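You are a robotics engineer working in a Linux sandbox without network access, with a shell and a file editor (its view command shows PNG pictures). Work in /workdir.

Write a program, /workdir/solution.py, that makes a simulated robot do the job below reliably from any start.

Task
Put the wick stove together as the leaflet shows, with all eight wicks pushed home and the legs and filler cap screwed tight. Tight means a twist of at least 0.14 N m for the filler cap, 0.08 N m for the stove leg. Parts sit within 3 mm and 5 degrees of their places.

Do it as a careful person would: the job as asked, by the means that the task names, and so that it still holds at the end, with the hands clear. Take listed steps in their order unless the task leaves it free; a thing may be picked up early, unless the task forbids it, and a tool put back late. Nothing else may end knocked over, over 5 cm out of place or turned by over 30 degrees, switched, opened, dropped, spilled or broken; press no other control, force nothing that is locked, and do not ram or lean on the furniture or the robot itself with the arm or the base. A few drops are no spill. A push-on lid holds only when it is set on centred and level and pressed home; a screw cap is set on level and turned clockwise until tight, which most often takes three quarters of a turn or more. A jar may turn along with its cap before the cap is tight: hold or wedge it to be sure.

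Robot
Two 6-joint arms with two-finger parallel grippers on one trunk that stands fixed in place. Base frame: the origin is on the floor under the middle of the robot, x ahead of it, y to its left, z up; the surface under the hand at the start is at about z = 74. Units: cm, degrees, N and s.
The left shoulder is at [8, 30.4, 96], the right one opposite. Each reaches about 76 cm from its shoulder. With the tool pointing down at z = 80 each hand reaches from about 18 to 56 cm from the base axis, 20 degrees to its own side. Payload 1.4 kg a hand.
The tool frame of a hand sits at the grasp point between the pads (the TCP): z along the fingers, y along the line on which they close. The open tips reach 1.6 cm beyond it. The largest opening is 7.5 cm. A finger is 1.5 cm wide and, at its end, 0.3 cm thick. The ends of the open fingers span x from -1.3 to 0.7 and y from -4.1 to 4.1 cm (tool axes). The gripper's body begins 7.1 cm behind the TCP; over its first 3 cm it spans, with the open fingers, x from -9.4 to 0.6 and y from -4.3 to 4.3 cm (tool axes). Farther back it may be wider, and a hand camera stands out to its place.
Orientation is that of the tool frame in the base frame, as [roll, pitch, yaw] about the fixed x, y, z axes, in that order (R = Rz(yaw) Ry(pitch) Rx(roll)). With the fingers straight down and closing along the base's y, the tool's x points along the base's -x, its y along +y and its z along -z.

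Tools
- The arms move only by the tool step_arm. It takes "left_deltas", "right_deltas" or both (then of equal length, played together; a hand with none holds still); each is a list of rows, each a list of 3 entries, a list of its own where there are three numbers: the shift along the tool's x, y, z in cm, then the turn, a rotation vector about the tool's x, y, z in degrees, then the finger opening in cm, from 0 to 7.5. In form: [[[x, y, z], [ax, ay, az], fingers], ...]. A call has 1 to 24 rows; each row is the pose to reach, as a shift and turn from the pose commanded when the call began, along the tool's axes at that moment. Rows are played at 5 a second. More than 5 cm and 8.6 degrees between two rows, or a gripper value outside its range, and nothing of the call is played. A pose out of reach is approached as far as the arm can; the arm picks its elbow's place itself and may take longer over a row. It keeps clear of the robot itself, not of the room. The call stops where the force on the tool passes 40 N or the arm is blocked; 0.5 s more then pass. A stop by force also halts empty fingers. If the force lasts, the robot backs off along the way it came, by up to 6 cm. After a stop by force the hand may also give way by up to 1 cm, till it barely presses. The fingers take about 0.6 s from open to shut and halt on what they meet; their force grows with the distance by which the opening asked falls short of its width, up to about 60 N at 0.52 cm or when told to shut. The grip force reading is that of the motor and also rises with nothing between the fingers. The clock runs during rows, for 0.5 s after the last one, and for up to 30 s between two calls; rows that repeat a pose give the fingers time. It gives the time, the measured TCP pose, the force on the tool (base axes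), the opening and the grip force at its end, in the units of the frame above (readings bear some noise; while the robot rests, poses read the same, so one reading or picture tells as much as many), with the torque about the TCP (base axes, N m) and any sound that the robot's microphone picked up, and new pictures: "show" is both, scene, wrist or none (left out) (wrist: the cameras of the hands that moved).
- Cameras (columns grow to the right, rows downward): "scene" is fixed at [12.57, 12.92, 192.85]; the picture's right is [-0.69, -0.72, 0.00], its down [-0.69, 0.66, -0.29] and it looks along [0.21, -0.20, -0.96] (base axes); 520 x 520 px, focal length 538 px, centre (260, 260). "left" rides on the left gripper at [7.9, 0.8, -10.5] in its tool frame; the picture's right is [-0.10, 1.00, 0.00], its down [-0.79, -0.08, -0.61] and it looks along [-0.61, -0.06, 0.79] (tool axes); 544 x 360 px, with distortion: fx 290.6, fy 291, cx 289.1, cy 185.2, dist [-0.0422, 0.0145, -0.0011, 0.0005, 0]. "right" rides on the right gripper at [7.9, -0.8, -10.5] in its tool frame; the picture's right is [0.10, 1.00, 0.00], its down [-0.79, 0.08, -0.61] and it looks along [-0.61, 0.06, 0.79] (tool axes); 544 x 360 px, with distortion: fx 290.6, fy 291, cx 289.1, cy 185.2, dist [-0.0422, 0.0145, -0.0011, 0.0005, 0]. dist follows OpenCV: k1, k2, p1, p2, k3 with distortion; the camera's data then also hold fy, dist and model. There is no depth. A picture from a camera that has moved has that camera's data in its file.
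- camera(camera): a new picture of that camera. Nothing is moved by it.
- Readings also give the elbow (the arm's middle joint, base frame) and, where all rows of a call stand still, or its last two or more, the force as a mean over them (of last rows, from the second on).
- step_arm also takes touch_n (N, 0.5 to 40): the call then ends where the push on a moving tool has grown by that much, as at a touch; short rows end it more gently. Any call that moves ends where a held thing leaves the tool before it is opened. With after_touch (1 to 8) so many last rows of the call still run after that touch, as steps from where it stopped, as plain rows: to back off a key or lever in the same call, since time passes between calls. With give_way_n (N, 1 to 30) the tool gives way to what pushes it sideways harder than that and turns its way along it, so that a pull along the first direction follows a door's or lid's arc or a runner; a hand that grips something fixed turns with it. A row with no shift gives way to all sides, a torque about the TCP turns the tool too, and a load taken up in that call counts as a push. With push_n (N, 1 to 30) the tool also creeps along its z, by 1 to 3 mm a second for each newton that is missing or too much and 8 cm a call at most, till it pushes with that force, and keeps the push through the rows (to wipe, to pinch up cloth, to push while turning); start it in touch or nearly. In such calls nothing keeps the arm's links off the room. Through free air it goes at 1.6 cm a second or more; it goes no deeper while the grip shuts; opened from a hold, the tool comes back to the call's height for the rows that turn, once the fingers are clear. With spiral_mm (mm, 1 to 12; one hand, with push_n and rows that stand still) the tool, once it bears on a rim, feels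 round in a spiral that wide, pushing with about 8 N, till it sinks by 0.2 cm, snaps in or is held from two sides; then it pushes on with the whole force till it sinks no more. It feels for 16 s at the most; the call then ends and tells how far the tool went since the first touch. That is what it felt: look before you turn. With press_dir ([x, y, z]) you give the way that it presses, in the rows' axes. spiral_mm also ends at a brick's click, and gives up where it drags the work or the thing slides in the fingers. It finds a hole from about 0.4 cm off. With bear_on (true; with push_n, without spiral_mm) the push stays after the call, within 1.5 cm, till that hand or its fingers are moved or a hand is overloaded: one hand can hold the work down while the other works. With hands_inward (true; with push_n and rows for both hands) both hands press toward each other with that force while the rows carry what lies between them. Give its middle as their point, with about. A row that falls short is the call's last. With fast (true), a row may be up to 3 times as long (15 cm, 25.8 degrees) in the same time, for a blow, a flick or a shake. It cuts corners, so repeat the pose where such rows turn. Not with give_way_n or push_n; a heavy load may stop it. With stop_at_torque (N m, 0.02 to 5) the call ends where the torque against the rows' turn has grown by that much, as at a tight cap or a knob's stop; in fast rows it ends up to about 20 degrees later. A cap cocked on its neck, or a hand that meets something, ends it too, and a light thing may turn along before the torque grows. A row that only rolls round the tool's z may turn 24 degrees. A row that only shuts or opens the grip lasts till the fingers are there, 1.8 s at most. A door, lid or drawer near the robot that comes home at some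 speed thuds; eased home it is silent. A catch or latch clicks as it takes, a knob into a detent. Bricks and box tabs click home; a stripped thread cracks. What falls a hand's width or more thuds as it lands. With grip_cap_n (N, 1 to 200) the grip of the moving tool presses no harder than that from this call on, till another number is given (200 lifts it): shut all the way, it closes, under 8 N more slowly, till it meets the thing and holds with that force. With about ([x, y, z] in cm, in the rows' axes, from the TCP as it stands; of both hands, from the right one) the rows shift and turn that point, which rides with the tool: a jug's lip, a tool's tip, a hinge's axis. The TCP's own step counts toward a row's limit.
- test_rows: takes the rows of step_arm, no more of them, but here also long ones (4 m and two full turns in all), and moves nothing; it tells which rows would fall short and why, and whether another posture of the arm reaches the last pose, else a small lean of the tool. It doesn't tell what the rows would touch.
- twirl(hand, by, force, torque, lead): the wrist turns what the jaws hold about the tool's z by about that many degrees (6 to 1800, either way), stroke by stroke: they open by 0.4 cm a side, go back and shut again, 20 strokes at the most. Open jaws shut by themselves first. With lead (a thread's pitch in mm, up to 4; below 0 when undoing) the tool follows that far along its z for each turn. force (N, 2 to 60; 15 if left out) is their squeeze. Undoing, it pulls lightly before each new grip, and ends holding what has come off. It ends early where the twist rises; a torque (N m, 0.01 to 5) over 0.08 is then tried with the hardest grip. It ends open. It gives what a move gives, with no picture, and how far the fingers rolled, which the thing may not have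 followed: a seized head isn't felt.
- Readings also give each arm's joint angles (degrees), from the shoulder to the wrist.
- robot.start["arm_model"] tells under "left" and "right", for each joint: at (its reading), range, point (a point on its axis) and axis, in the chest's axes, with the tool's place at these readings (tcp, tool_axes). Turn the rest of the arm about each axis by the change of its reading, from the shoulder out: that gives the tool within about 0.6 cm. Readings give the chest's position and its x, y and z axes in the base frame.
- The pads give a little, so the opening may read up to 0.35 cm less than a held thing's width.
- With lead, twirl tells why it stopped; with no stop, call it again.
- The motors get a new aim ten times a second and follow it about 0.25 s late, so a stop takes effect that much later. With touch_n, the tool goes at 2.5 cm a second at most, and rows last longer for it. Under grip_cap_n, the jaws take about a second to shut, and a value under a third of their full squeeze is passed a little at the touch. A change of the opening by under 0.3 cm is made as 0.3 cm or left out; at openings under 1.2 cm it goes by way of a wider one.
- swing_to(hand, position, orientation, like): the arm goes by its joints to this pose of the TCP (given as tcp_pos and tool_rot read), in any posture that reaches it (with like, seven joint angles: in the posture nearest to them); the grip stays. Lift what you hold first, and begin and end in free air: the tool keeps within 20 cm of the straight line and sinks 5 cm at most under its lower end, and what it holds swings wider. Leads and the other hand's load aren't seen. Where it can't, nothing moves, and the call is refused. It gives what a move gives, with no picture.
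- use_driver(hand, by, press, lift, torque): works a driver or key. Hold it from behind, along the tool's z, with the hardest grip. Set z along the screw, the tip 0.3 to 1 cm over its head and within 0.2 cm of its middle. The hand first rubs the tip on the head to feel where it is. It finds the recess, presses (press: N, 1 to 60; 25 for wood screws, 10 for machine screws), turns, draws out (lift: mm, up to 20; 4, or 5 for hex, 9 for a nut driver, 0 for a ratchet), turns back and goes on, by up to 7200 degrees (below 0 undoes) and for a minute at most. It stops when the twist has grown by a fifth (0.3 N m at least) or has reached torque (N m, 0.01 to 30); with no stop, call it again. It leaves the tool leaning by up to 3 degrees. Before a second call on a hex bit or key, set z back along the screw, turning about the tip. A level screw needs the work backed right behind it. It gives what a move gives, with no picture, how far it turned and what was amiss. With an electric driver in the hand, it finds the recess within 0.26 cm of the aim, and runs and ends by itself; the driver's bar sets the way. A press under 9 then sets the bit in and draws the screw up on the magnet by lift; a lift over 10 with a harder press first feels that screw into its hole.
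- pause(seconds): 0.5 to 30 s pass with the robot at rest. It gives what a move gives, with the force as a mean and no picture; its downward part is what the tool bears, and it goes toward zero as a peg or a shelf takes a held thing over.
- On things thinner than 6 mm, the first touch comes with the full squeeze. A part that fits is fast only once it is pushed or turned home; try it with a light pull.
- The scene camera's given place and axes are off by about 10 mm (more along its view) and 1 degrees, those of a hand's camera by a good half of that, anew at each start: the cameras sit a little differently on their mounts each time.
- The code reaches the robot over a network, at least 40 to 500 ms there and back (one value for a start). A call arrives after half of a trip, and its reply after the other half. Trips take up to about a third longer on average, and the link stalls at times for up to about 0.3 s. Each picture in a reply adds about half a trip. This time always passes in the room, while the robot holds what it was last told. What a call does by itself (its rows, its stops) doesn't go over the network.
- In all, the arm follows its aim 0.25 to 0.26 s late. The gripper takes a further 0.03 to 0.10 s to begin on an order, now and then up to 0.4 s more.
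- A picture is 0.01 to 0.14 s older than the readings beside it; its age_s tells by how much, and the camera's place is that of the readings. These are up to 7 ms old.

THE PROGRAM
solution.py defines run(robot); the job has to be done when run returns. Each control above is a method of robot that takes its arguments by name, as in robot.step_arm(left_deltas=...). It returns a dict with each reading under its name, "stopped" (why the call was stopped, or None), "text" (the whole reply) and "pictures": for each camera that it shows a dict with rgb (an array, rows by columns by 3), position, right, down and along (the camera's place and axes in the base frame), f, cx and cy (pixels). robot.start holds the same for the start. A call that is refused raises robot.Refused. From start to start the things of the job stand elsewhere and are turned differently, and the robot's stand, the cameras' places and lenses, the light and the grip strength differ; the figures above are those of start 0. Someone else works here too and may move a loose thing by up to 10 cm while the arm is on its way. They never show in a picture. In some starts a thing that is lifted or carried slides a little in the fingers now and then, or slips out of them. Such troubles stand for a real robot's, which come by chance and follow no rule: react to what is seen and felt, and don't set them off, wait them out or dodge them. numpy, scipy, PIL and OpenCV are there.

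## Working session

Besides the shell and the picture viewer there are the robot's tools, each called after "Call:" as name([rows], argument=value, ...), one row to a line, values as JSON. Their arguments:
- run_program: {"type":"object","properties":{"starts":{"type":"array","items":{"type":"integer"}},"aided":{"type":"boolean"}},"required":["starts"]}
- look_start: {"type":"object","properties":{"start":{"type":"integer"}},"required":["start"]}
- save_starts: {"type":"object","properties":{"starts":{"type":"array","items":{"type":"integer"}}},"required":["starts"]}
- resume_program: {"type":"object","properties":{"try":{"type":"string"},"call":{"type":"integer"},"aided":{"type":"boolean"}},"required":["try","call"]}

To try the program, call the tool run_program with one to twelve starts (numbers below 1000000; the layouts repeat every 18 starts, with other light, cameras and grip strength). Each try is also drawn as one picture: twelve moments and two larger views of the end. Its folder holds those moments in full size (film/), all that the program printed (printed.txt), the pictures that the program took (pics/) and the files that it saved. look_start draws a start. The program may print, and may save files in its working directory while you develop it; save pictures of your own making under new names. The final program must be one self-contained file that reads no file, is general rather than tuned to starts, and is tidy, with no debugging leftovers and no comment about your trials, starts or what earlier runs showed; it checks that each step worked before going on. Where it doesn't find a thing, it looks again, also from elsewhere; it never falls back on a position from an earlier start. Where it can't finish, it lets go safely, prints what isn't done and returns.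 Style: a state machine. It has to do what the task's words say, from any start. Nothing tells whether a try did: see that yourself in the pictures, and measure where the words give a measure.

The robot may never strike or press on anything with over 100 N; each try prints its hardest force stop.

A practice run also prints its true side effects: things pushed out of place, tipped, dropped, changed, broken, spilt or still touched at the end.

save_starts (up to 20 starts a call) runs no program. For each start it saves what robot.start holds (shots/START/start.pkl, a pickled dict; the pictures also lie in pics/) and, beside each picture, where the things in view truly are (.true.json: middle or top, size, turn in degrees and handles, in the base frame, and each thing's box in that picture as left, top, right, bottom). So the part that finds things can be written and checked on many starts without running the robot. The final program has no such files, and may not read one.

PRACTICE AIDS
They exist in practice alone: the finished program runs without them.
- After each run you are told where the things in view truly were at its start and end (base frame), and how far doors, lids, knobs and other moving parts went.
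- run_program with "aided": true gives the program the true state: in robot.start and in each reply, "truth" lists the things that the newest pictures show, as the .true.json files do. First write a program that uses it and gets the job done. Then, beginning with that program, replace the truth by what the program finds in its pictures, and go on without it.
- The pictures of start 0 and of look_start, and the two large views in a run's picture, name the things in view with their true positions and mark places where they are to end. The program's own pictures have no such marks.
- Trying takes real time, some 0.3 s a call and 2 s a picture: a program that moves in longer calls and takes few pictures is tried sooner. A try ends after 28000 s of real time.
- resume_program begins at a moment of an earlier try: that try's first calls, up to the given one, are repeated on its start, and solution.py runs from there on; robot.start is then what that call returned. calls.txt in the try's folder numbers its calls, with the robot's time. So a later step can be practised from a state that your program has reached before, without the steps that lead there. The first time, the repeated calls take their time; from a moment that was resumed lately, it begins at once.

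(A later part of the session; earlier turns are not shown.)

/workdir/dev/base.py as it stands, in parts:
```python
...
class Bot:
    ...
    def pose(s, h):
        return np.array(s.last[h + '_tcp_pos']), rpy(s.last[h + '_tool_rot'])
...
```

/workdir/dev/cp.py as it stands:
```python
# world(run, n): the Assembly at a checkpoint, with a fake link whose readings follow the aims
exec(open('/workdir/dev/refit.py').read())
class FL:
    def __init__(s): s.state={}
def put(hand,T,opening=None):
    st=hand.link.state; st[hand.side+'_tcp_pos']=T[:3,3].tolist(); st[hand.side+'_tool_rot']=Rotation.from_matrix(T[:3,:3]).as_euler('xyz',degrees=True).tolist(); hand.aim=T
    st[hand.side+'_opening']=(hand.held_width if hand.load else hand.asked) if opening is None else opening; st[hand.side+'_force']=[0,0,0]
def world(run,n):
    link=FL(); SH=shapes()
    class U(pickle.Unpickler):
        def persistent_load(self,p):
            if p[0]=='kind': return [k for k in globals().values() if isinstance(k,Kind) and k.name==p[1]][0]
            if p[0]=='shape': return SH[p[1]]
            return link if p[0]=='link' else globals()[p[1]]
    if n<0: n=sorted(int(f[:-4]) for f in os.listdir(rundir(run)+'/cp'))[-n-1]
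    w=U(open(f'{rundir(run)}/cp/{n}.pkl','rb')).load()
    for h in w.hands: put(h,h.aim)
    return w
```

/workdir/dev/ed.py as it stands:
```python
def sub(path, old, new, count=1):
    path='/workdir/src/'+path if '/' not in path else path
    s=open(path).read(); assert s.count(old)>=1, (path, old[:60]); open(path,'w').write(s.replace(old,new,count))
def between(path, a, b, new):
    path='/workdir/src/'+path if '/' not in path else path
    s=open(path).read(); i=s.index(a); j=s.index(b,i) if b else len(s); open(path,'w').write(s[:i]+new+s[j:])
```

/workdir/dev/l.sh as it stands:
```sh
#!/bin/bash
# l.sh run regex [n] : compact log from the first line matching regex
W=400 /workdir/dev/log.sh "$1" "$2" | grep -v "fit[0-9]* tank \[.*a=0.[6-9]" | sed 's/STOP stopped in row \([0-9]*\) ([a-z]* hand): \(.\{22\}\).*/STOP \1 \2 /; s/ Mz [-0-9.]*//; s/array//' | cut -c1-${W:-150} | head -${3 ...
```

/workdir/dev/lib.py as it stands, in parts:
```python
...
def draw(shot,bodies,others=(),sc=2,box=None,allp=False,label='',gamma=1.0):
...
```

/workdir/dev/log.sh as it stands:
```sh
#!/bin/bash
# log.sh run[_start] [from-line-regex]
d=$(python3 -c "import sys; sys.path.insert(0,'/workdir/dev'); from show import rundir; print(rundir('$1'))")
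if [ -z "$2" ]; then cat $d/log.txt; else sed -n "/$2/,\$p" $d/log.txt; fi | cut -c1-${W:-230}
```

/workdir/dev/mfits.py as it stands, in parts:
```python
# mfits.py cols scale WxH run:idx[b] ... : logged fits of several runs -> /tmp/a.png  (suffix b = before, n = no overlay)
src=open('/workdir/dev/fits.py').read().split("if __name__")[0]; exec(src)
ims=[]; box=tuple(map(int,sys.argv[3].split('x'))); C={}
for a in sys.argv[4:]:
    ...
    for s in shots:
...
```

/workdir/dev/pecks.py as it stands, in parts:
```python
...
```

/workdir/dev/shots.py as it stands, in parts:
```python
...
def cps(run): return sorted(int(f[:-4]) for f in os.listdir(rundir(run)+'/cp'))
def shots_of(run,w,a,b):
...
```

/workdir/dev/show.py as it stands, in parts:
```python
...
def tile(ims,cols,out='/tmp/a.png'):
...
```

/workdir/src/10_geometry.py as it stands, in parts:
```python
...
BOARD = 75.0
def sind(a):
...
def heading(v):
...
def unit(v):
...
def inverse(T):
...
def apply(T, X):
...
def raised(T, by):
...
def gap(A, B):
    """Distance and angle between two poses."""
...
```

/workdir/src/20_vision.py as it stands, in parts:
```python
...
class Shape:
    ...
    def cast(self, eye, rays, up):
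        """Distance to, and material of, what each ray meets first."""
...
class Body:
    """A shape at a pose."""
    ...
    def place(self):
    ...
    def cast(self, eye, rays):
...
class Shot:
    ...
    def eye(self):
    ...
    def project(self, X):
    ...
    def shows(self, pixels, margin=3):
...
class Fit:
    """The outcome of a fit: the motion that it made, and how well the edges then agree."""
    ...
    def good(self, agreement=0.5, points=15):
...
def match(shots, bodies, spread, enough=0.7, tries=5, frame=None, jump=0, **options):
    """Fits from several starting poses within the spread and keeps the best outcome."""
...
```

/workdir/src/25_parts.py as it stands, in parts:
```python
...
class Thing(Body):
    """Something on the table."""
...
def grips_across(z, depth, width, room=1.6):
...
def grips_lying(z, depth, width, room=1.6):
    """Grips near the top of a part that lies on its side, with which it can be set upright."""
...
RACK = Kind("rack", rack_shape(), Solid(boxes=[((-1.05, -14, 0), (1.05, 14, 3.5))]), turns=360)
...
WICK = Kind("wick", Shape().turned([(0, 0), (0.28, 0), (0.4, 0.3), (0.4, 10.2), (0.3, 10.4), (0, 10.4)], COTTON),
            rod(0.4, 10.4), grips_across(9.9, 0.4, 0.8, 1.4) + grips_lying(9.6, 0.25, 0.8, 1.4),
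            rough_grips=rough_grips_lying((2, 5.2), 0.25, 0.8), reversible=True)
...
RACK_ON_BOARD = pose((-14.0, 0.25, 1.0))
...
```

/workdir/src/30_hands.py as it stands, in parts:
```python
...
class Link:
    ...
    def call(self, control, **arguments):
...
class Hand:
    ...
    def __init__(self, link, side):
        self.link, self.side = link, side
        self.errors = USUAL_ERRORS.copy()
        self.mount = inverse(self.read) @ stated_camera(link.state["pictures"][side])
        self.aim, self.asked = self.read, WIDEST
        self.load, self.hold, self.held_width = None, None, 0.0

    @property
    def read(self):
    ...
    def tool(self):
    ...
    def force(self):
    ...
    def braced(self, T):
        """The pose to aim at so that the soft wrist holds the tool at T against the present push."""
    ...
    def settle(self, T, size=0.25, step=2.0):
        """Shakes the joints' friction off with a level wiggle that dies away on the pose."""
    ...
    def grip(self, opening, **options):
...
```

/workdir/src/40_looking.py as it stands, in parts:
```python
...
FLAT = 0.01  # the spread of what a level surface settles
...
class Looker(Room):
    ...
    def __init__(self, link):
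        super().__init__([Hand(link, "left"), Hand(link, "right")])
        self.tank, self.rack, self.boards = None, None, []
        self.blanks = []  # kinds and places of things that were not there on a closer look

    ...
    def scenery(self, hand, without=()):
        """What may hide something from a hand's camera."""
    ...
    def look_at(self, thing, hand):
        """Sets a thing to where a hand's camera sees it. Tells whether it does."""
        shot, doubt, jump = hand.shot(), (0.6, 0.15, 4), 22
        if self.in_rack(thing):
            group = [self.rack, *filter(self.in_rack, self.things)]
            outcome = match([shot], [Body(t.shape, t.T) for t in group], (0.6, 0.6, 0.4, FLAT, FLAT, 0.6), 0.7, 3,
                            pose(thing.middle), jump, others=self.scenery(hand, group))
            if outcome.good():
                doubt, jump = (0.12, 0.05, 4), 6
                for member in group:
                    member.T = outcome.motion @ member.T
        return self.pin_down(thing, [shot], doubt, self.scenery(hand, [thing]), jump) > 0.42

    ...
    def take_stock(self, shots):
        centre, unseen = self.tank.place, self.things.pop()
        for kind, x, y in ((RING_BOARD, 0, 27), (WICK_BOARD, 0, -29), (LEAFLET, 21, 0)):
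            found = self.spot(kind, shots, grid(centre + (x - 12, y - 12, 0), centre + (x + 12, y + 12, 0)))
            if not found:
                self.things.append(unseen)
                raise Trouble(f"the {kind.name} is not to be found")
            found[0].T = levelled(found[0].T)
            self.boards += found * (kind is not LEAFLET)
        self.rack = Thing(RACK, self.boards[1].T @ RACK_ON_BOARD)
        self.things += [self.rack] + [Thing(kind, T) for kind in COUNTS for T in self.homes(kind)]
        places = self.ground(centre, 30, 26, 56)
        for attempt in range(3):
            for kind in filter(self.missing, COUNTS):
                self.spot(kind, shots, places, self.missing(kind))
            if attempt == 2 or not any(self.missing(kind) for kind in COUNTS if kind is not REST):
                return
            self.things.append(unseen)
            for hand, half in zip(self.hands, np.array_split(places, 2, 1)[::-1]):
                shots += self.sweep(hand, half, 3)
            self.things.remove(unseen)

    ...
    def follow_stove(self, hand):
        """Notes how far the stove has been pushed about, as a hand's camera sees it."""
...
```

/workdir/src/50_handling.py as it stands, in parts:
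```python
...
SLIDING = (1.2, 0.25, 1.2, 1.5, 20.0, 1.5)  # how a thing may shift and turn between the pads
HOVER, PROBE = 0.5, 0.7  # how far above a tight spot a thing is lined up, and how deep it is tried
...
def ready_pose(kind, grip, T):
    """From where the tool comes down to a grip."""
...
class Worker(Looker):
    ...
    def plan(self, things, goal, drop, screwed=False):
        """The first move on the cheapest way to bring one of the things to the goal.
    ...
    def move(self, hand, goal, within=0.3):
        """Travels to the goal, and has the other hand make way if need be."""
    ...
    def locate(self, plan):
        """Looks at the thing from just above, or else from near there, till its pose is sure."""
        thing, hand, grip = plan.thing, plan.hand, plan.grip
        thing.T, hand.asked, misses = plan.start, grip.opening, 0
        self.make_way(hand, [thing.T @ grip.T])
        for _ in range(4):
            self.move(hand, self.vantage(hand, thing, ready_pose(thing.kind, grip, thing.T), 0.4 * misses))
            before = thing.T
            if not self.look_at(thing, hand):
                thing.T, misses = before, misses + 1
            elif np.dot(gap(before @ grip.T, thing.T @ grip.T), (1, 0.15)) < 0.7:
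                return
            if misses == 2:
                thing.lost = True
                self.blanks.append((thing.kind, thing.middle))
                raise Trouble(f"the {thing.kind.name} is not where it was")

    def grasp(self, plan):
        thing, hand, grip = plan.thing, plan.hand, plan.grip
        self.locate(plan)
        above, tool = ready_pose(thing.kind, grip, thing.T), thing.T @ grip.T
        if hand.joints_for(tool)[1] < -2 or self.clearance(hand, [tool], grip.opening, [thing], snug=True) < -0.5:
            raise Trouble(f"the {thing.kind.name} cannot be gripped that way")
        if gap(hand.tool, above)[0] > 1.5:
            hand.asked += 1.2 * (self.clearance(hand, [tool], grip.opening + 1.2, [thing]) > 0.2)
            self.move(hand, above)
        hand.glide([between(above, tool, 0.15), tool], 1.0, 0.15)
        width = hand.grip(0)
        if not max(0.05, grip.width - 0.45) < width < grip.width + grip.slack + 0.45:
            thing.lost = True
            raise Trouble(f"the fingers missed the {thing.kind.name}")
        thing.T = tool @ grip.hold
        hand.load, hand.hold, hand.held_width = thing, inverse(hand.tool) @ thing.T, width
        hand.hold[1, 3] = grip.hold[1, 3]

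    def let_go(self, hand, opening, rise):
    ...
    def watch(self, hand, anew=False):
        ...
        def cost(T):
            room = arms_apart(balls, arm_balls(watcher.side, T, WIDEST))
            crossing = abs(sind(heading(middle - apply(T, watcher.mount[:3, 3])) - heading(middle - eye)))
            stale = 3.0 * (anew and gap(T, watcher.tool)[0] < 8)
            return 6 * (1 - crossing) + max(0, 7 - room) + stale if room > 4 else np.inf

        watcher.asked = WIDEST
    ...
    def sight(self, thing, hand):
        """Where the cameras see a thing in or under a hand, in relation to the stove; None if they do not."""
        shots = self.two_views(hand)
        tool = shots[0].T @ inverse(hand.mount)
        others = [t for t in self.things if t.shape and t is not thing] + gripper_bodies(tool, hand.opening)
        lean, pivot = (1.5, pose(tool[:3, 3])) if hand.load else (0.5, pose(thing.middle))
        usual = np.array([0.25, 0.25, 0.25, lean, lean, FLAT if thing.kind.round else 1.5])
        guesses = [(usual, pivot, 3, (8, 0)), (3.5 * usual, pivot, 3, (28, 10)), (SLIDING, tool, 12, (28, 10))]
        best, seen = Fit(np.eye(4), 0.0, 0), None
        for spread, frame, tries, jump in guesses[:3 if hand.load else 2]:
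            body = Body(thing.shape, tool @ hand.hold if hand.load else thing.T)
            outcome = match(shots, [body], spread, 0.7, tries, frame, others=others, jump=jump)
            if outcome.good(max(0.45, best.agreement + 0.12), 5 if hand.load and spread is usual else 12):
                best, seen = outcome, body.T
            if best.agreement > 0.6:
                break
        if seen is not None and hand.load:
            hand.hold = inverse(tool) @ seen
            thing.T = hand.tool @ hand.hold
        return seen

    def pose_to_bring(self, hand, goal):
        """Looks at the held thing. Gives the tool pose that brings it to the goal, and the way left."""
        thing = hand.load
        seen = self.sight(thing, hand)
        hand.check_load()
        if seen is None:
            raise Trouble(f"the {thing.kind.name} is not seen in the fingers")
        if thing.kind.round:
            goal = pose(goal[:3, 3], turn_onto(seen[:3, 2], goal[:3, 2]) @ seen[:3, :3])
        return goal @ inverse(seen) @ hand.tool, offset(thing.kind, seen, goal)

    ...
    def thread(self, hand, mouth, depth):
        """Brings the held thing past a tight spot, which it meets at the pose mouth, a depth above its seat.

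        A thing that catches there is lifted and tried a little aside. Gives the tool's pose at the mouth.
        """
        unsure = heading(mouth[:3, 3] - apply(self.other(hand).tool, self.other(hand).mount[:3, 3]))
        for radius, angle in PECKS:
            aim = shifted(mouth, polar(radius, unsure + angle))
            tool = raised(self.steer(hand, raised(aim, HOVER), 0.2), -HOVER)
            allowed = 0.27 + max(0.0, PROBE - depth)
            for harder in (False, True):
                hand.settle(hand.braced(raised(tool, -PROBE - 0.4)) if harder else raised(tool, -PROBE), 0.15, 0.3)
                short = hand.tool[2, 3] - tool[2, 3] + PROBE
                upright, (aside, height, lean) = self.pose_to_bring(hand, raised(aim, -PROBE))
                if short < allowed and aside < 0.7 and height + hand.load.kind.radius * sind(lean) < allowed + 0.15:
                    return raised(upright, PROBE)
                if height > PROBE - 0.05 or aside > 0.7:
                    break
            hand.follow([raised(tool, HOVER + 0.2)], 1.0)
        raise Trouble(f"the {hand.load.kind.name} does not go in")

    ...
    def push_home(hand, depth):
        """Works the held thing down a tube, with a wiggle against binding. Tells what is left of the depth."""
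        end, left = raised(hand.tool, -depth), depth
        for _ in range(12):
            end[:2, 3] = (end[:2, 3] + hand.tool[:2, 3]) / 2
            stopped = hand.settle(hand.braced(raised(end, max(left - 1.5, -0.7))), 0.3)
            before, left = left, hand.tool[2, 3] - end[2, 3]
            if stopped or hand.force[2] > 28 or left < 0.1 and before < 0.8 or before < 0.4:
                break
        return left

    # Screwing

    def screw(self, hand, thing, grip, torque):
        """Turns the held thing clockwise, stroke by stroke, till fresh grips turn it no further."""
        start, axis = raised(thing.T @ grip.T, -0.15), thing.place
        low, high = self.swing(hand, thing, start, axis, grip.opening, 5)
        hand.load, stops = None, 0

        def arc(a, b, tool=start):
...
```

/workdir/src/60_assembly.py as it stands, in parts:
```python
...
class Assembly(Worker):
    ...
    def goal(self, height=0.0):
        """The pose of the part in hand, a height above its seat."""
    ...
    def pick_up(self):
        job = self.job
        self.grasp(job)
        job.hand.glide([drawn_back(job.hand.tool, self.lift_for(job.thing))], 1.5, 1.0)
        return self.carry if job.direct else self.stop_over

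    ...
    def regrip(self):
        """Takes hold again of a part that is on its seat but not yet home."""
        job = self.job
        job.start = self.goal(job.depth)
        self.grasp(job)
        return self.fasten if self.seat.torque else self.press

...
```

```bash
cd /workdir && grep -A32 "^#331" runs/027_start14/log.txt | grep "fit" | cut -c1-100; python3 dev/mfits.py 4 1.3 270x300 27_14:165 27_14:168 27_14:171 27_14:174
```

```text
   fit163 tank [332] a=0.73 n=124 d=0.19,-0.01,-0.07 r=0.6,0.1,-0.1
   fit164 tank [333] a=0.91 n=401 d=0.07,0.19,0.14 r=-0.1,0.4,0.1
   fit165 wick [332, 333] a=0.87 n=126 d=-0.09,-0.11,-0.02 r=-0.4,0.7,-0.0
   fit166 tank [336] a=0.83 n=144 d=0.07,0.04,-0.03 r=0.6,0.1,-0.2
   fit167 tank [337] a=0.91 n=390 d=0.06,0.19,0.15 r=-0.1,0.3,0.1
   fit168 wick [336, 337] a=0.86 n=121 d=-0.02,-0.08,-0.03 r=-1.5,0.6,0.0
   fit169 tank [339] a=0.84 n=136 d=0.06,0.01,0.02 r=0.5,0.3,-0.2
   fit170 tank [340] a=0.90 n=398 d=0.06,0.18,0.14 r=-0.1,0.4,0.1
   fit171 wick [339, 340] a=0.81 n=125 d=-0.02,-0.04,-0.04 r=-1.6,0.7,-0.0
   fit172 tank [342] a=0.66 n=139 d=0.15,0.01,0.00 r=0.7,0.6,0.1
   fit173 tank [343] a=0.92 n=388 d=0.06,0.19,0.14 r=-0.1,0.3,0.1
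   fit174 wick [342, 343] a=0.77 n=128 d=-0.01,-0.03,-0.02 r=-1.6,0.7,0.0
   fit175 tank [347] a=0.73 n=177 d=0.07,-0.02,-0.02 r=0.5,0.4,-0.1
   fit176 tank [348] a=0.90 n=386 d=0.04,0.19,0.16 r=-0.1,0.4,0.1
   fit177 wick [347, 348] a=0.78 n=119 d=-0.10,-0.18,-0.02 r=-1.9,1.0,0.0
```

View /tmp/a.png

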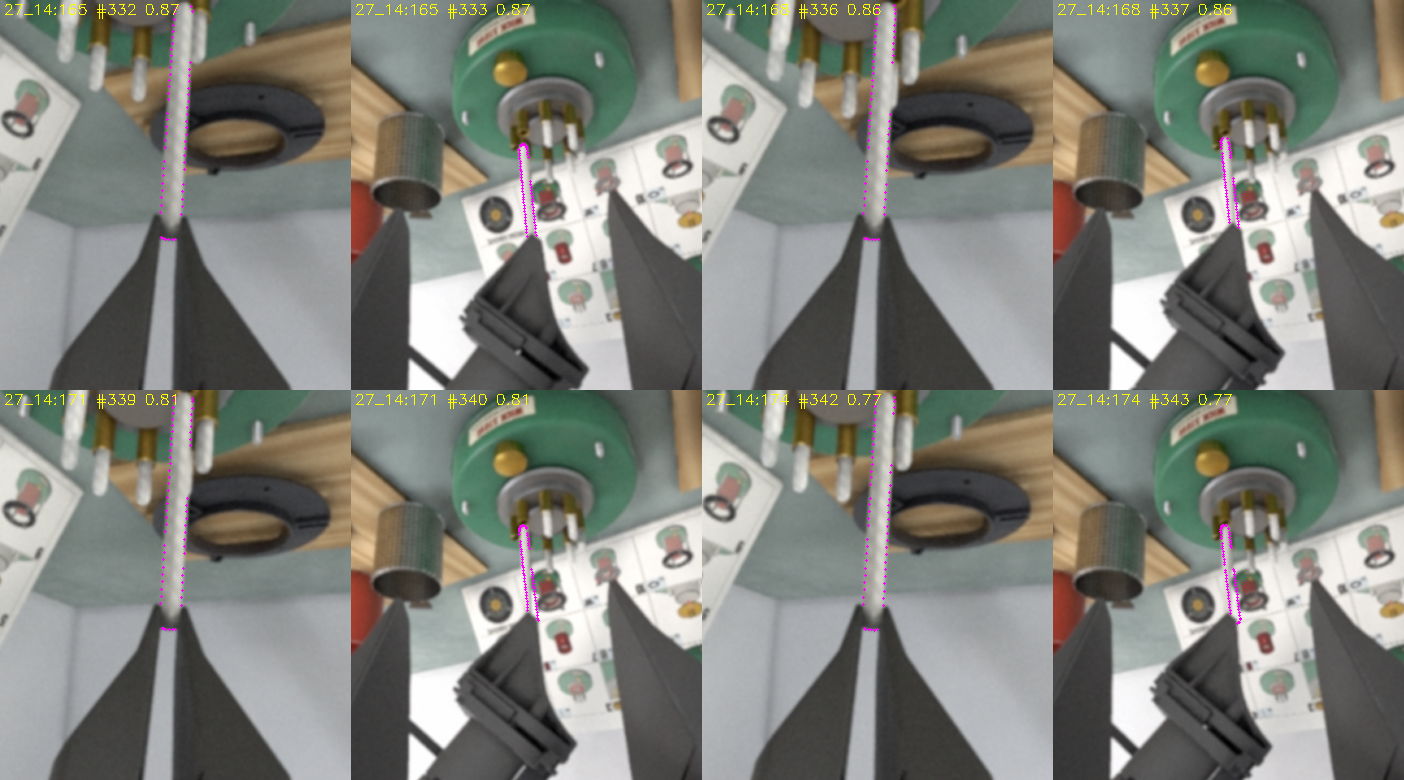

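```bash
cd /workdir && ONLY=1 dev/sum.sh 027 16 9 0 8 3 | cut -c1-420; for s in 16 9 0; do echo == $s; grep -B9 "held thing left" runs/027_start$s/log.txt | grep -v "fit.* tank" | sed 's/STOP.*/STOP/' | cut -c1-110; done
```

```text
=== 16
end t 2299 pan(30,-40) r20e !pan rest slipped out of fingers@1523 !no pan rest is to be found@1659 pan(29,-44) r-20eL V !pan rest is not where it was@1772 pan(29,-44) r-10eL V !pan rest is not where it was@1853 !no pan rest is to be found@1963 !no pan rest is to be found@2048 !no pan rest is to be found@2154 !no pan rest is to be found@2265 real 3496 s
=== 9
#942 156s pan(47,-49) r40 !pan rest slipped out of fingers@1422 pan(47,-49) r40 pppp I[0.02 -0.08 0.45] T0.05,-0.03,-0.17,0
end t 1685 real 2992 s
=== 0
#424 114s narrow(24,-1) r30 !fingers missed narrow sleeve@717 narrow(27,-6) r20 pp I[0.05 0.02 0.36] T-0.1,-0.01,-0.1,0
#944 443s pan(33,-45) r40 !pan rest slipped out of fingers@1552 pan(34,-45) r40 !pan rest slipped out of fingers@1616 pan(37,-46) r40 V !pan rest is not where it was@1753 !no pan rest is to be found@1873 pan(23,-38) r0e via  [ 43. -17.27 75. ] V V V pan(43,-17) r40 p I[0.01 -0.07 0.56] T-0.08,0.04,-0.17,0
#992 110s pan(22,-20) r0s10 via  [ 43. -17.04 75. ] V pan(43,-17) r30e p I[0.06 -0.08 0.54] T0.08,-0.,-0.17,0
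end t 2974 !no pan rest is to be found@2173 !no pan rest is to be found@2288 !no pan rest is to be found@2411 !no pan rest is to be found@2523 !no pan rest is to be found@2630 !no pan rest is to be found@2732 !no pan rest is to be found@2839 !no pan rest is to be found@2946 real 4163 s
=== 8
#133 184s filler(20,36) l-20 via  [31.82 8.45 74. ] V filler(32,8) l20 p 1092d
#814 106s pan(33,-31) r10 via  [41.56 -1.68 75. ] pan(42,-2) l20 p I[0.03 -0.1 0.71] T-0.06,-0.03,-0.17,0
#854 90s pan(28,-21) r0e via  [32.56 -1.87 75. ] pan(33,-2) l20 p I[0.09 -0.04 0.23] T-0.15,0.02,-0.17,0
#930 234s pan(44,5) r20L via  [ 40.49 -10.11 75.43] V !pan rest is not where it was@1924 pan(51,9) l10Ls-20 via  [42.63 -3.26 75.43] pan(43,-3) l15eL via  [34.67 25.78 92.75] pan(35,26) l10 p I[0.04 -0.07 0.91] T-0.1,0.1,-0.17,0
end t 2126 real 3301 s
=== 3
#859 96s pan(34,-44) r10 via  [ 41.86 -17.86 75. ] pan(42,-18) l40e p I[0.04 -0.06 0.69] T-0.08,-0.05,-0.17,0
#1201 370s pan(37,-9) r-20eL ppppppppppppp !pan rest does not go in@1690 ppppp I[0.14 -0.16 1.45] T0.07,0.11,-0.17,0
end t 1885 real 3837 s
== 16
   OFF [0.14 0.02 0.44]
#772 t1386 l 6x 0.1cm 0d > 34.05,4.08,95.76 F -3,3,-4 Mz -0.01 o 4.37  
#773 t1388 l 9x 1.2cm 0d > 34.00,4.11,94.54 F -3,3,-4 Mz 0.0 o 4.37  
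   fit337 top ring [774, 775] a=0.87 n=249 d=0.01,-0.00,-0.02 r=-0.1,0.0,0.2
   OFF [0.1  0.04 0.5 ]
#776 t1393 l 3x 0.7cm 0d touch_=16 > 33.93,4.17,94.05 F 5,-3,6 Mz 0.03 o 4.36  
-- release top ring (array([ 0.  ,  0.1 , -0.12]), 0)
#777 t1394 l 1x 0.3cm 0d > 34.18,4.61,94.24 F 1,-1,2 Mz 0.08 o 2.75 STOP
--
-- pick_up pan rest 
#842 t1512 r 20x 49.2cm 63d > 30.71,-39.39,79.88 F 2,-1,-1 Mz -0.03 o 5.99  
   fit375 pan rest [843] a=0.87 n=62 d=-0.01,-0.23,-0.05 r=-0.0,0.0,0.1
   fit376 pan rest1 [843] a=0.62 n=80 d=-0.01,-0.22,-0.05 r=-0.1,0.0,-0.3
#844 t1514 r 4x 2.2cm 0d > 30.68,-39.50,77.69 F -1,0,2 Mz -0.01 o 5.99  
#845 t1516 r 6x 0.0cm 0d > 30.72,-39.53,77.66 F -1,1,0 Mz -0.02 o 5.99  
#846 t1518 r 6x 0.4cm 0d > 30.62,-39.88,77.97 F -1,1,-1 Mz 0.0 o 5.99  
#847 t1520 r 6x 0.2cm 0d > 30.46,-39.58,77.78 F 0,-1,-3 Mz 0.02 o 5.99  
#848 t1522 r 1x 0.0cm 0d > 30.44,-39.60,77.77 F 0,0,-1 Mz 0.02 o 4.32  
#849 t1523 r 3x 2.9cm 0d > 30.33,-39.60,80.68 F -0,-0,2 Mz -0.06 o 0.0 STOP
== 9
-- pick_up pan rest 
#847 t1411 r 24x 39.8cm 120d > 47.13,-48.00,88.51 F -0,1,2 Mz -0.01 o 2.42  
#848 t1412 r 4x 7.7cm 0d > 47.22,-48.56,80.82 F 0,1,-1 Mz -0.05 o 2.42  
#849 t1414 r 6x 0.0cm 0d > 47.13,-48.54,80.72 F 2,0,0 Mz -0.03 o 2.42  
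#850 t1416 r 6x 0.7cm 1d > 46.62,-48.61,80.25 F -2,0,1 Mz -0.01 o 2.42  
   fit382 pan rest [851] a=0.73 n=63 d=-0.40,0.04,-0.14 r=0.1,0.1,-1.6
   fit383 pan rest1 [851] a=0.59 n=58 d=-0.36,0.32,-0.09 r=-0.0,-0.1,1.8
#852 t1419 r 5x 3.1cm 2d > 46.15,-48.45,77.24 F 0,1,2 Mz -0.01 o 2.42  
#853 t1420 r 1x 0.0cm 0d > 46.16,-48.44,77.24 F -2,0,2 Mz 0.0 o 0.84  
#854 t1422 r 3x 3.0cm 0d > 46.00,-48.48,79.74 F 3,-1,-2 Mz 0.01 o 0.0 STOP
== 0
#785 t1536 r 6x 0.0cm 0d > 30.87,-44.56,79.34 F 1,-0,-1 Mz 0.02 o 2.43  
#786 t1538 r 6x 0.4cm 1d > 31.18,-44.42,79.55 F 2,-1,-2 Mz -0.01 o 2.43  
   fit360 pan rest [787] a=0.94 n=63 d=0.02,-0.16,-0.04 r=0.0,-0.0,-1.2
   fit361 pan rest1 [787] a=0.51 n=96 d=0.09,-0.22,-0.10 r=-0.1,0.3,1.7
#788 t1541 r 4x 2.9cm 1d > 31.24,-44.60,76.66 F 1,-1,1 Mz 0.01 o 2.43  
#789 t1542 r 1x 0.0cm 0d > 31.19,-44.58,76.61 F -2,-0,3 Mz -0.01 o 0.82  
#790 t1544 r 3x 2.9cm 0d > 31.29,-44.50,79.38 F -1,-1,-3 Mz 0.01 o 0.82  
-- carry pan rest 
#791 t1548 l 15x 45.8cm 18d > 22.51,51.34,101.83 F 2,2,1 Mz 0.02 o 5.73  
#792 t1552 r 24x 47.2cm 125d > 35.55,-41.21,98.10 F -4,0,-2 Mz -0.02 o 0.0 STOP
--
   PLAN pan rest [ 33.53 -45.19  74.04] 1s right 40 0.85 7.8 
-- pick_up pan rest 
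#806 t1606 r 22x 16.5cm 148d > 31.98,-44.46,79.50 F 2,-1,-1 Mz 0.04 o 2.5  
   fit382 pan rest [807] a=1.00 n=63 d=0.11,-0.06,-0.08 r=-0.0,-0.2,0.6
   fit383 pan rest1 [807] a=0.62 n=61 d=0.12,-0.10,-0.11 r=-0.1,-0.2,0.9
#808 t1609 r 5x 3.0cm 1d > 32.12,-44.57,76.63 F 1,-0,2 Mz -0.05 o 2.5  
#809 t1611 r 1x 0.0cm 0d > 32.12,-44.57,76.64 F 0,-1,1 Mz 0.02 o 0.82  
#810 t1612 r 4x 3.0cm 0d > 32.12,-44.55,79.44 F 0,-1,-1 Mz -0.03 o 0.82  
-- carry pan rest 
#811 t1616 r 24x 47.5cm 124d > 33.68,-44.95,91.36 F 3,1,-0 Mz -0.02 o 0.0 STOP
```

```bash
cd /workdir && W=120 dev/l.sh 27_8 "^#855" 70 | grep -v "rest1" | head -56; grep THING runs/027_start8/log.txt | grep rest
```

```text
#855 t1916 l 17x 45.8cm 108d > 22.68,52.39,103.04 F 1,2,2 o 2.44  
#856 t1920 r 14x 28.5cm 61d > 43.76,5.53,79.47 F -5,-3,0 o 4.0  
   fit413 pan rest [857] a=0.12 n=50 d=-0.06,-0.04,0.09 r=-0.1,-0.0,3.2
   fit415 pan rest [857] a=0.14 n=49 d=-0.00,-0.11,-0.05 r=0.6,-2.2,0.4
   VANTAGE [ 6. 29.]
#858 t1924 r 5x 5.5cm 29d > 42.63,2.37,83.69 F 6,4,0 o 4.0  
   fit417 pan rest [859] a=0.06 n=49 d=-0.28,-0.19,0.08 r=-0.1,-0.0,3.5
   fit419 pan rest [859] a=0.04 n=51 d=0.03,0.04,0.02 r=0.1,0.3,-0.1
!! TROUBLE the pan rest is not where it was
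-- recover pan rest (([12.47, -7.26, -0.17]), 0)
#860 t1927 r 1x 0.1cm 0d > 42.62,2.37,83.76 F -2,-2,-1 o 4.0  
#861 t1928 r 1x 0.0cm 0d > 42.62,2.37,83.77 F -3,-2,-1 o 4.0  
#862 t1930 r 3x 4.0cm 0d > 42.54,2.31,87.60 F -3,-2,-2 o 4.0  
#863 t1935 r 22x 60.3cm 126d > 21.99,-52.48,102.69 F 0,2,-1 o 4.0  
#864 t1937 l 1x 0.0cm 0d > 22.69,52.39,103.03 F 0,1,0 o 1.34  
#866 t1943 l 14x 43.4cm 22d > 28.31,9.84,96.86 F 0,0,0 o 1.34  
#868 t1945 l 5x 8.7cm 25d > 32.04,2.49,94.68 F -2,2,-1 o 1.34  
#870 t1950 l 12x 7.1cm 70d > 38.18,-0.31,92.16 F -9,8,-3 o 1.34  
#872 t1954 l 11x 7.1cm 72d > 37.75,4.60,87.14 F 2,-2,-0 o 1.34  
   fit421 pan rest [873, 871, 869] a=0.00 n=212 d=0.00,0.00,0.00 r=0.0,0.0,0.0
   fit423 pan rest [873, 871, 869] a=0.08 n=149 d=0.04,-1.44,-0.01 r=1.9,-0.9,-9.9
   EV pan rest 4 0.24@48,10 0.17@51,10 0.08@50,13 0.04@48,7 0.6s
   fit425 pan rest [871, 873, 869] a=0.21 n=135 d=0.96,-0.23,-0.00 r=-0.0,-0.0,3.9
   fit427 pan rest [871, 873, 869] a=0.54 n=100 d=2.35,0.21,-0.63 r=6.8,-48.2,-17.7
   EV pan rest 4 0.53@51,11 0.05@30,5 0.04@53,13 0.04@48,11 0.8s
   fit429 pan rest [871, 869, 867] a=0.76 n=143 d=0.04,0.13,-0.01 r=-0.1,0.1,-3.4
-- fetch pan rest 
   PLAN pan rest [51.31  9.49 74.42] 28s left 10Ls-20 3.03 38.5 [42.63 -3.26 75.43]
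-- pick_up pan rest 
#874 t1988 l 16x 16.6cm 91d > 51.15,10.39,78.85 F 5,-4,-2 o 4.73  
   fit431 pan rest [875] a=0.59 n=46 d=0.03,0.17,0.14 r=-0.1,0.0,0.9
   fit433 pan rest [875] a=0.62 n=45 d=-0.29,0.31,0.63 r=3.5,-1.8,2.8
#876 t1992 l 5x 2.9cm 1d > 51.13,10.42,76.23 F -0,-0,2 o 4.73  
#877 t1994 l 6x 0.0cm 0d > 51.28,10.38,76.16 F -4,1,1 o 4.73  
#878 t1996 l 6x 0.2cm 0d > 51.12,10.35,75.89 F 6,-3,-0 o 4.73  
#879 t1998 l 1x 0.0cm 0d > 51.03,10.41,75.86 F -2,-0,0 o 2.91  
#880 t2000 l 3x 2.9cm 0d > 50.87,10.47,78.46 F 2,-1,-2 o 2.91  
-- stop_over pan rest 
#881 t2002 l 7x 16.4cm 27d > 41.45,-2.92,79.04 F 5,-4,-3 o 2.91  
#882 t2005 l 6x 0.0cm 0d > 41.49,-2.91,79.18 F 2,-1,-1 o 2.91  
   fit435 pan rest [883] a=0.95 n=37 d=-0.05,-0.03,-0.11 r=-0.3,1.5,0.7
#884 t2007 l 3x 1.8cm 2d > 41.89,-2.71,77.63 F 2,-3,-1 o 2.91  
#885 t2009 l 4x 1.1cm 0d > 41.86,-2.69,76.94 F 3,-3,6 o 2.91  
#886 t2010 l 1x 0.5cm 0d > 41.84,-2.75,77.07 F 5,-5,1 o 2.91  
#887 t2012 l 1x 0.0cm 0d > 41.98,-2.91,77.10 F 0,-2,0 o 4.7  
#888 t2013 l 3x 3.5cm 0d > 41.74,-2.63,80.34 F 7,-7,-2 o 4.7  
-- fetch pan rest 
   PLAN pan rest [42.63 -3.26 75.43] 18s left 15eL 4.4 34.8 [34.67 25.78 92.75]
-- pick_up pan rest 
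#889 t2036 l 15x 1.5cm 89d > 41.35,-1.17,79.87 F -1,2,-1 o 6.02  
   fit436 pan rest [890] a=0.77 n=62 d=-0.15,-0.18,0.08 r=-0.0,0.1,0.4
#891 t2038 l 5x 3.0cm 1d > 41.25,-1.48,77.14 F 0,1,0 o 6.02  
#892 t2041 l 6x 0.0cm 0d > 41.25,-1.53,77.09 F -0,1,1 o 6.02  
#893 t2042 l 1x 0.0cm 0d > 41.27,-1.51,77.10 F 4,-3,1 o 4.28  
#894 t2044 l 4x 3.1cm 0d > 41.18,-1.43,79.83 F -0,-1,-2 o 4.28  
-- stop_over pan rest 
THING pan rest [ 28.5  -20.63  76.48] 0 94
THING pan rest [ 32.87 -30.74  75.45] 0 -5
THING pan rest [43.15  6.17 74.47] 90 -162
```

```bash
cd /workdir && W=120 dev/l.sh 27_16 "^#849" 70 | grep -v "rest1" | head -42; cat > /tmp/v.py <<'E'
exec(open('/workdir/dev/shots.py').read())
ims=[]
for run,a,b,p in (('27_16',850,866,(31.4,-44,74.5)),('27_0',812,860,(29.5,-57.4,74.5))):
    w=world(run,[c for c in cps(run) if c<=a][-1]); S=shots_of(run,w,a,b)
    S=[s for s in S if s.shows(s.project(np.array(p)),20)]; print(run,[s.call[0] for s in S])
    for s in S[:4]:
        c=s.project(np.array(p)); x0=int(np.clip(c[0]-90,0,544-180)); y0=int(np.clip(c[1]-90,0,180))
        ims.append(draw(s,[],[],sc=2,box=(x0,y0,x0+180,y0+180),gamma=.8,label=f'{run} {s.call[0]}'))
tile(ims,4)
E
python3 /tmp/v.py
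```

```text
#849 t1523 r 3x 2.9cm 0d > 30.33,-39.60,80.68 F -0,-0,2 o 0.0 STOP 3 the held thing left th 
!! TROUBLE the pan rest slipped out of the fingers
-- recover pan rest (([12.41, -7.3 , -0.17]), 0)
#850 t1524 r 1x 0.0cm 0d > 30.34,-39.59,80.68 F 1,-0,0 o 0.0  
#851 t1526 r 1x 0.0cm 0d > 30.33,-39.60,80.67 F -0,0,1 o 6.05  
#852 t1527 r 3x 4.0cm 0d > 30.27,-39.51,84.40 F -0,-0,-4 o 6.05  
#853 t1531 l 13x 38.6cm 86d > 21.54,52.47,103.02 F -1,-2,-2 o 7.51  
#854 t1532 r 1x 0.0cm 0d > 30.31,-39.58,84.51 F -1,0,-1 o 1.31  
#856 t1536 r 5x 9.5cm 24d > 25.17,-32.16,86.90 F 2,0,1 o 1.31  
#858 t1539 r 8x 10.9cm 50d > 34.49,-36.17,90.81 F -5,2,-1 o 1.31  
#860 t1543 r 14x 9.2cm 88d > 38.90,-43.50,93.92 F -1,1,-1 o 1.31  
#862 t1549 r 24x 13.0cm 165d > 26.25,-43.48,97.18 F 4,-3,1 o 1.31  
#863 t1550 r 1x 0.0cm 0d > 26.16,-43.45,97.16 F 1,-2,1 o 1.31  
   fit377 pan rest [857, 859, 861] a=0.08 n=172 d=-0.25,-1.17,0.01 r=-0.1,-0.0,10.1
   fit379 pan rest [857, 859, 861] a=0.18 n=174 d=0.18,-1.02,1.14 r=-10.6,-16.8,20.4
   EV pan rest 4 0.27@33,-46 0.26@29,-44 0.25@42,-48 0.24@38,-46 3.5s
   fit381 pan rest [859, 861, 857] a=0.27 n=172 d=-0.08,-0.71,-0.00 r=-0.3,0.1,2.3
   fit383 pan rest [859, 861, 857] a=0.49 n=174 d=-0.10,-1.55,-1.94 r=-8.4,-3.0,-8.1
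   fit385 pan rest [857, 859, 861] a=0.28 n=169 d=-0.15,0.00,0.02 r=-0.1,0.1,-1.5
   fit387 pan rest [857, 859, 861] a=0.41 n=180 d=-0.37,0.20,0.56 r=-9.8,8.7,-6.8
   fit389 pan rest [859, 861, 864] a=0.33 n=166 d=-0.16,-1.34,0.01 r=-0.5,0.0,8.5
   fit391 pan rest [859, 861, 864] a=0.49 n=165 d=-0.03,-1.73,0.01 r=-11.2,-3.1,-0.5
   fit393 pan rest [861, 864, 859] a=0.29 n=155 d=-0.44,-0.34,0.00 r=-0.2,-0.1,19.5
   fit395 pan rest [861, 864, 859] a=0.38 n=149 d=0.22,0.26,-0.13 r=15.4,-16.0,10.8
   fit397 pan rest [861, 857, 864] a=0.32 n=169 d=-0.62,0.23,0.00 r=0.1,-0.1,-1.7
   fit399 pan rest [861, 857, 864] a=0.45 n=162 d=-0.61,0.93,1.27 r=10.6,-4.4,3.2
   fit401 pan rest [861, 859, 864] a=0.34 n=173 d=-0.21,1.28,-0.02 r=-0.1,-0.3,-10.4
   fit403 pan rest [861, 859, 864] a=0.37 n=162 d=-1.02,-0.32,0.57 r=-24.1,-0.5,4.8
   EV pan rest 4 0.40@30,-45 0.28@37,-48 0.24@41,-47 0.20@33,-47 4.3s
   fit405 pan rest [859, 857, 861] a=0.42 n=189 d=0.29,-0.01,0.01 r=-0.4,-0.1,7.7
   fit407 pan rest [859, 857, 861] a=0.59 n=193 d=-0.20,0.63,0.52 r=-1.4,0.8,7.3
   fit409 pan rest [859, 861, 864] a=0.37 n=185 d=-0.19,-0.44,0.01 r=-0.2,0.0,21.4
   fit411 pan rest [859, 861, 864] a=0.44 n=185 d=-0.14,0.30,0.02 r=-29.0,3.2,-12.9
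   fit413 pan rest [861, 864, 857] a=0.30 n=167 d=0.23,-0.48,-0.00 r=0.0,-0.1,8.2
   fit415 pan rest [861, 864, 857] a=0.48 n=207 d=0.16,-1.00,-0.84 r=23.6,5.8,7.2
#865 t1581 r 1x 0.0cm 0d > 26.16,-43.44,97.16 F 1,-1,0 o 1.31  
#867 t1586 r 4x 9.0cm 11d > 23.39,-37.53,90.95 F 1,-1,0 o 1.31  
#869 t1588 r 7x 13.4cm 37d > 31.87,-27.76,93.08 F 0,-1,-2 o 1.31  
#871 t1591 r 9x 24.8cm 56d > 27.16,-3.52,95.55 F -1,-1,2 o 1.31  
#873 t1595 r 10x 29.5cm 46d > 47.41,-25.25,96.67 F 0,0,1 o 1.31  
#875 t1601 r 24x 10.5cm 153d > 53.93,-23.80,88.83 F -2,-2,-0 o 1.31  
#877 t1603 r 7x 18.5cm 34d > 39.13,-17.28,97.21 F 1,0,-0 o 1.31  
27_16 [855, 857, 859, 861, 864, 866]
27_0 [818, 820, 822, 834, 836, 846, 856, 858]
```

View /tmp/a.png

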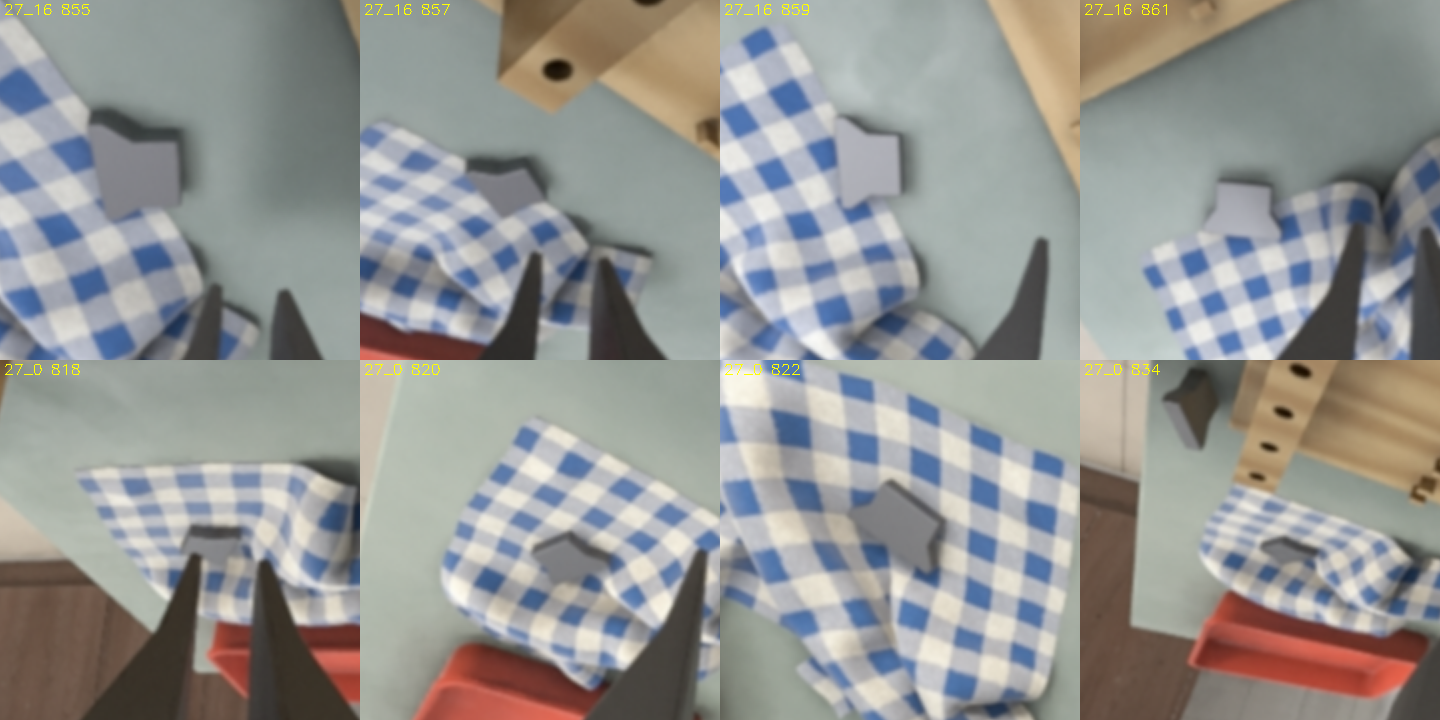

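```bash
cd /workdir && python3 - <<'E'
exec(open('dev/ed.py').read())
sub('25_parts.py','grips_across(9.9, 0.4, 0.8, 1.4) + grips_lying(9.6,','grips_across(9.45, 0.4, 0.8, 1.4) + grips_lying(9.6,')
sub('30_hands.py','''        self.load, self.hold, self.held_width = None, None, 0.0
''','''        self.load, self.held_width = None, 0.0
        self.hold, self.sure_hold = None, None  # the load's pose in the tool: as last seen, and since it last slid
''')
sub('40_looking.py','''            outcome = match([shot], [Body(t.shape, t.T) for t in group], (0.6, 0.6, 0.4, FLAT, FLAT, 0.6), 0.7, 3,
                            pose(thing.middle), jump, others=self.scenery(hand, group))
            if outcome.good():
                doubt, jump = (0.12, 0.05, 4), 6
                for member in group:
                    member.T = outcome.motion @ member.T
''','''            bodies = [Body(t.shape, raised(t.T, BOARD - self.rack.place[2])) for t in group]
            if match([shot], bodies, (0.6, 0.6, 0.04, FLAT, FLAT, 0.6), 0.7, 3, pose(thing.middle), jump,
                     others=self.scenery(hand, group)).good():
                doubt, jump = (0.15, 0.05, 4), 6
                for member, body in zip(group, bodies):
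                    member.T = body.T
''')
sub('40_looking.py','self.tank, self.rack, self.boards = None, None, []','self.tank, self.rack, self.leaflet, self.boards = None, None, None, []')
sub('40_looking.py','''        self.rack = Thing(RACK, self.boards[1].T @ RACK_ON_BOARD)
''','''        self.leaflet, self.rack = self.things[-1], Thing(RACK, self.boards[1].T @ RACK_ON_BOARD)
''')
sub('50_handling.py','''        thing, hand, grip = plan.thing, plan.hand, plan.grip
        self.locate(plan)
        above,''','''        thing, hand, grip = plan.thing, plan.hand, plan.grip
        above,''')
sub('50_handling.py','''        hand.hold[1, 3] = grip.hold[1, 3]
''','''        hand.hold[1, 3], hand.sure_hold = grip.hold[1, 3], hand.hold
''')
between('50_handling.py','        guesses = [(usual, pivot, 3','    def pose_to_bring','''        last = tool @ hand.hold if hand.load else thing.T
        guesses = [(last, usual, pivot, 3, (8, 0)), (last, 3.5 * usual, pivot, 3, (28, 10))]
        if hand.load:
            guesses = [(tool @ hand.sure_hold, *guesses[0][1:]), *guesses, (last, SLIDING, tool, 12, (28, 10))]
        best, seen, slid = Fit(np.eye(4), 0.0, 0), None, False
        for k, (T, spread, frame, tries, jump) in enumerate(guesses):
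            body = Body(thing.shape, T)
            outcome = match(shots, [body], spread, 0.7, tries, frame, others=others, jump=jump)
            if outcome.good(max(0.45, best.agreement + 0.1), 5 if hand.load and spread is usual else 12):
                best, seen, slid = outcome, body.T, k > 0
            if best.agreement > (0.72 if hand.load and k == 0 else 0.6):
                break
        if seen is not None and hand.load:
            hand.hold = inverse(tool) @ seen
            hand.sure_hold = hand.hold if slid else hand.sure_hold
            thing.T = hand.tool @ hand.hold
        return seen

''')
sub('50_handling.py','''            crossing = abs(sind(heading(middle - apply(T, watcher.mount[:3, 3])) - heading(middle - eye)))
            stale = 3.0 * (anew and gap(T, watcher.tool)[0] < 8)
            return 6 * (1 - crossing) + max(0, 7 - room) + stale if room > 4 else np.inf
''','''            camera = apply(T, watcher.mount[:3, 3])
            crossing = abs(sind(heading(middle - camera) - heading(middle - eye)))
            clutter = np.mean(self.leaflet.cast(camera, unit(points - camera))[1] == PAPER)
            stale = anew and gap(T, watcher.tool)[0] < 8
            return 6 * (1 - crossing) + max(0, 7 - room) + 4 * clutter + 3 * stale if room > 4 else np.inf
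''')
sub('50_handling.py','''                upright, (aside, height, lean) = self.pose_to_bring(hand, raised(aim, -PROBE))
                if short < allowed and aside < 0.7''','''                upright, (aside, height, lean) = self.pose_to_bring(hand, raised(mouth, -PROBE))
                if short < allowed and aside < 0.6''')
sub('50_handling.py','if height > PROBE - 0.05 or aside > 0.7:','if height > PROBE - 0.05 or aside > 0.6:')
between('50_handling.py','        end, left = raised(hand.tool, -depth), depth','    # Screwing','''        end, left = raised(hand.tool, -depth), [np.inf, np.inf, depth]
        while True:
            stopped = hand.settle(hand.braced(raised(end, max(left[-1] - 1.5, -0.7))), 0.3)
            left.append(hand.tool[2, 3] - end[2, 3])
            home = left[-1] < 0.1 and left[-2] < 0.8 or left[-2] < 0.4
            if stopped or home or hand.force[2] > 28 or left[-4] - left[-1] < 0.15:
                return left[-1]

''')
sub('60_assembly.py','''        job = self.job
        self.grasp(job)
        job.hand.glide''','''        job = self.job
        self.locate(job)
        self.grasp(job)
        job.hand.glide''')
sub('60_assembly.py','''        job.start = self.goal(job.depth)
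        self.grasp(job)
''','''        self.move(job.hand, ready_pose(self.seat.kind, job.grip, self.goal(job.depth)))
        self.follow_stove(job.hand)
        job.thing.T = self.goal(job.depth)
        self.grasp(job)
''')
E
grep -n "upright" src/50_handling.py; python3 dev/pecks.py 27_3 rest | tail -32 | cut -c1-170
```

```text
149:        """The angles between which the tool can swing round an upright axis, at most a stroke apart."""
372:                upright, (aside, height, lean) = self.pose_to_bring(hand, raised(mouth, -PROBE))
374:                    return raised(upright, PROBE)
#850 [0.08 0.05 0.24] at 52.30,11.81,96.10 drop 1.12 F0 399:0.92 [ 0.18 -0.05 0.29]
     => t3 release pan rest ( ([-0.08, -0.05, -0.17]), 1)
#889 [ 0.25 -0.13 0.95] at 51.39,-3.08,97.37 drop 0.75 F1 420:0.89 [0.08 0.48 1.66]
#909 [0.16 0.05 2.47] at 51.37,-3.25,97.28 drop 0.60 F5 438:0.87 [0.31 0.5 1.97]
#912 [0.31 0.5 1.97] at 51.43,-3.17,97.13 drop 0.15 F7 441:0.78 [0.83 0.09 2.76]
#929 [ 0.3 -0.28 1.11] at 50.87,-3.38,97.44 drop 0.82 F2 456:0.94 [0.24 0.69 1.82]
#947 [0.04 0.1 2.1 ] at 51.03,-3.52,97.25 drop 0.80 F-1 471:0.97 [0.33 0.46 2.8 ]
#960 [0.18 0.03 0.75] at 50.77,-3.69,97.40 drop 0.79 F1 483:0.90 [0.28 0.49 1.31]
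#976 [ 0.04 -0.08 0.66] at 50.93,-3.43,97.17 drop 1.06 F-2 498:0.95 [0.26 0.38 3.09]
#996 [0.05 0.02 1.28] at 50.71,-3.86,97.33 drop 0.62 F1 516:0.91 [0.31 0.65 2.35]
#1014 [ 0.02 -0.06 0.91] at 51.29,-3.82,97.37 drop 0.69 F-0 531:0.91 [0.16 0.62 2.81]
#1027 [0.2 0.01 0.41] at 50.40,-3.45,97.37 drop 0.53 F0 543:0.91 [0.52 0.65 2.1 ]
#1040 [0.15 0.07 1.05] at 51.32,-3.43,97.31 drop 0.77 F0 555:1.00 [0.24 0.53 2.54]
#1056 [ 0.13 -0.08 1.15] at 50.41,-3.81,97.36 drop 0.77 F1 570:0.79 [0.03 0.28 1.48]
#1077 [0.57 0.45 2.7 ] at 51.02,-3.05,97.41 drop 0.42 F1 588:0.70 [0.49 0.4 3.14]
#1090 [0.18 0.02 1.14] at 51.45,-3.32,97.46 drop 0.63 F-1 600:0.91 [0.38 0.54 1.18]
 !! TROUBLE the pan rest does not go in
#1112 [ 0.11 -0.06 1.23] at 51.43,-3.05,97.27 drop 0.79 F3 619:0.90 [0.11 0.43 1.08]
#1128 [ 0.08 -0.26 0.87] at 51.41,-3.37,97.18 drop 1.02 F-0 634:0.83 [0.16 0.4 2.11]
#1149 [0.21 0.34 0.99] at 51.30,-2.89,97.36 drop 0.52 F1 652:0.93 [0.44 0.63 3.48]
#1170 [0.29 0.37 1.96] at 51.41,-3.02,97.23 drop 0.60 F2 670:1.00 [0.21 0.48 1.49]
#1189 [0.07 0.05 1.02] at 51.26,-3.42,97.03 drop 0.74 F0 688:1.00 [0.37 0.46 0.98]
     => t3 release pan rest ( ([0.07, 0.01, 0.44]), 3)
#1229 [ 0.05 -0.03 0.52] at 39.56,4.84,96.47 drop 1.00 F0 711:0.75 712:1.00 713:0.95 [0.28 0.54 0.7 ]
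#1254 [0.11 0.16 1.23] at 39.64,4.68,96.41 drop 1.26 F-2 733:0.60 734:0.45 735:0.71 [ 0.4 -0.26 1. ]
     => t3 release pan rest ( ([ 0.11, -0.06, 0.03]), 1)
```

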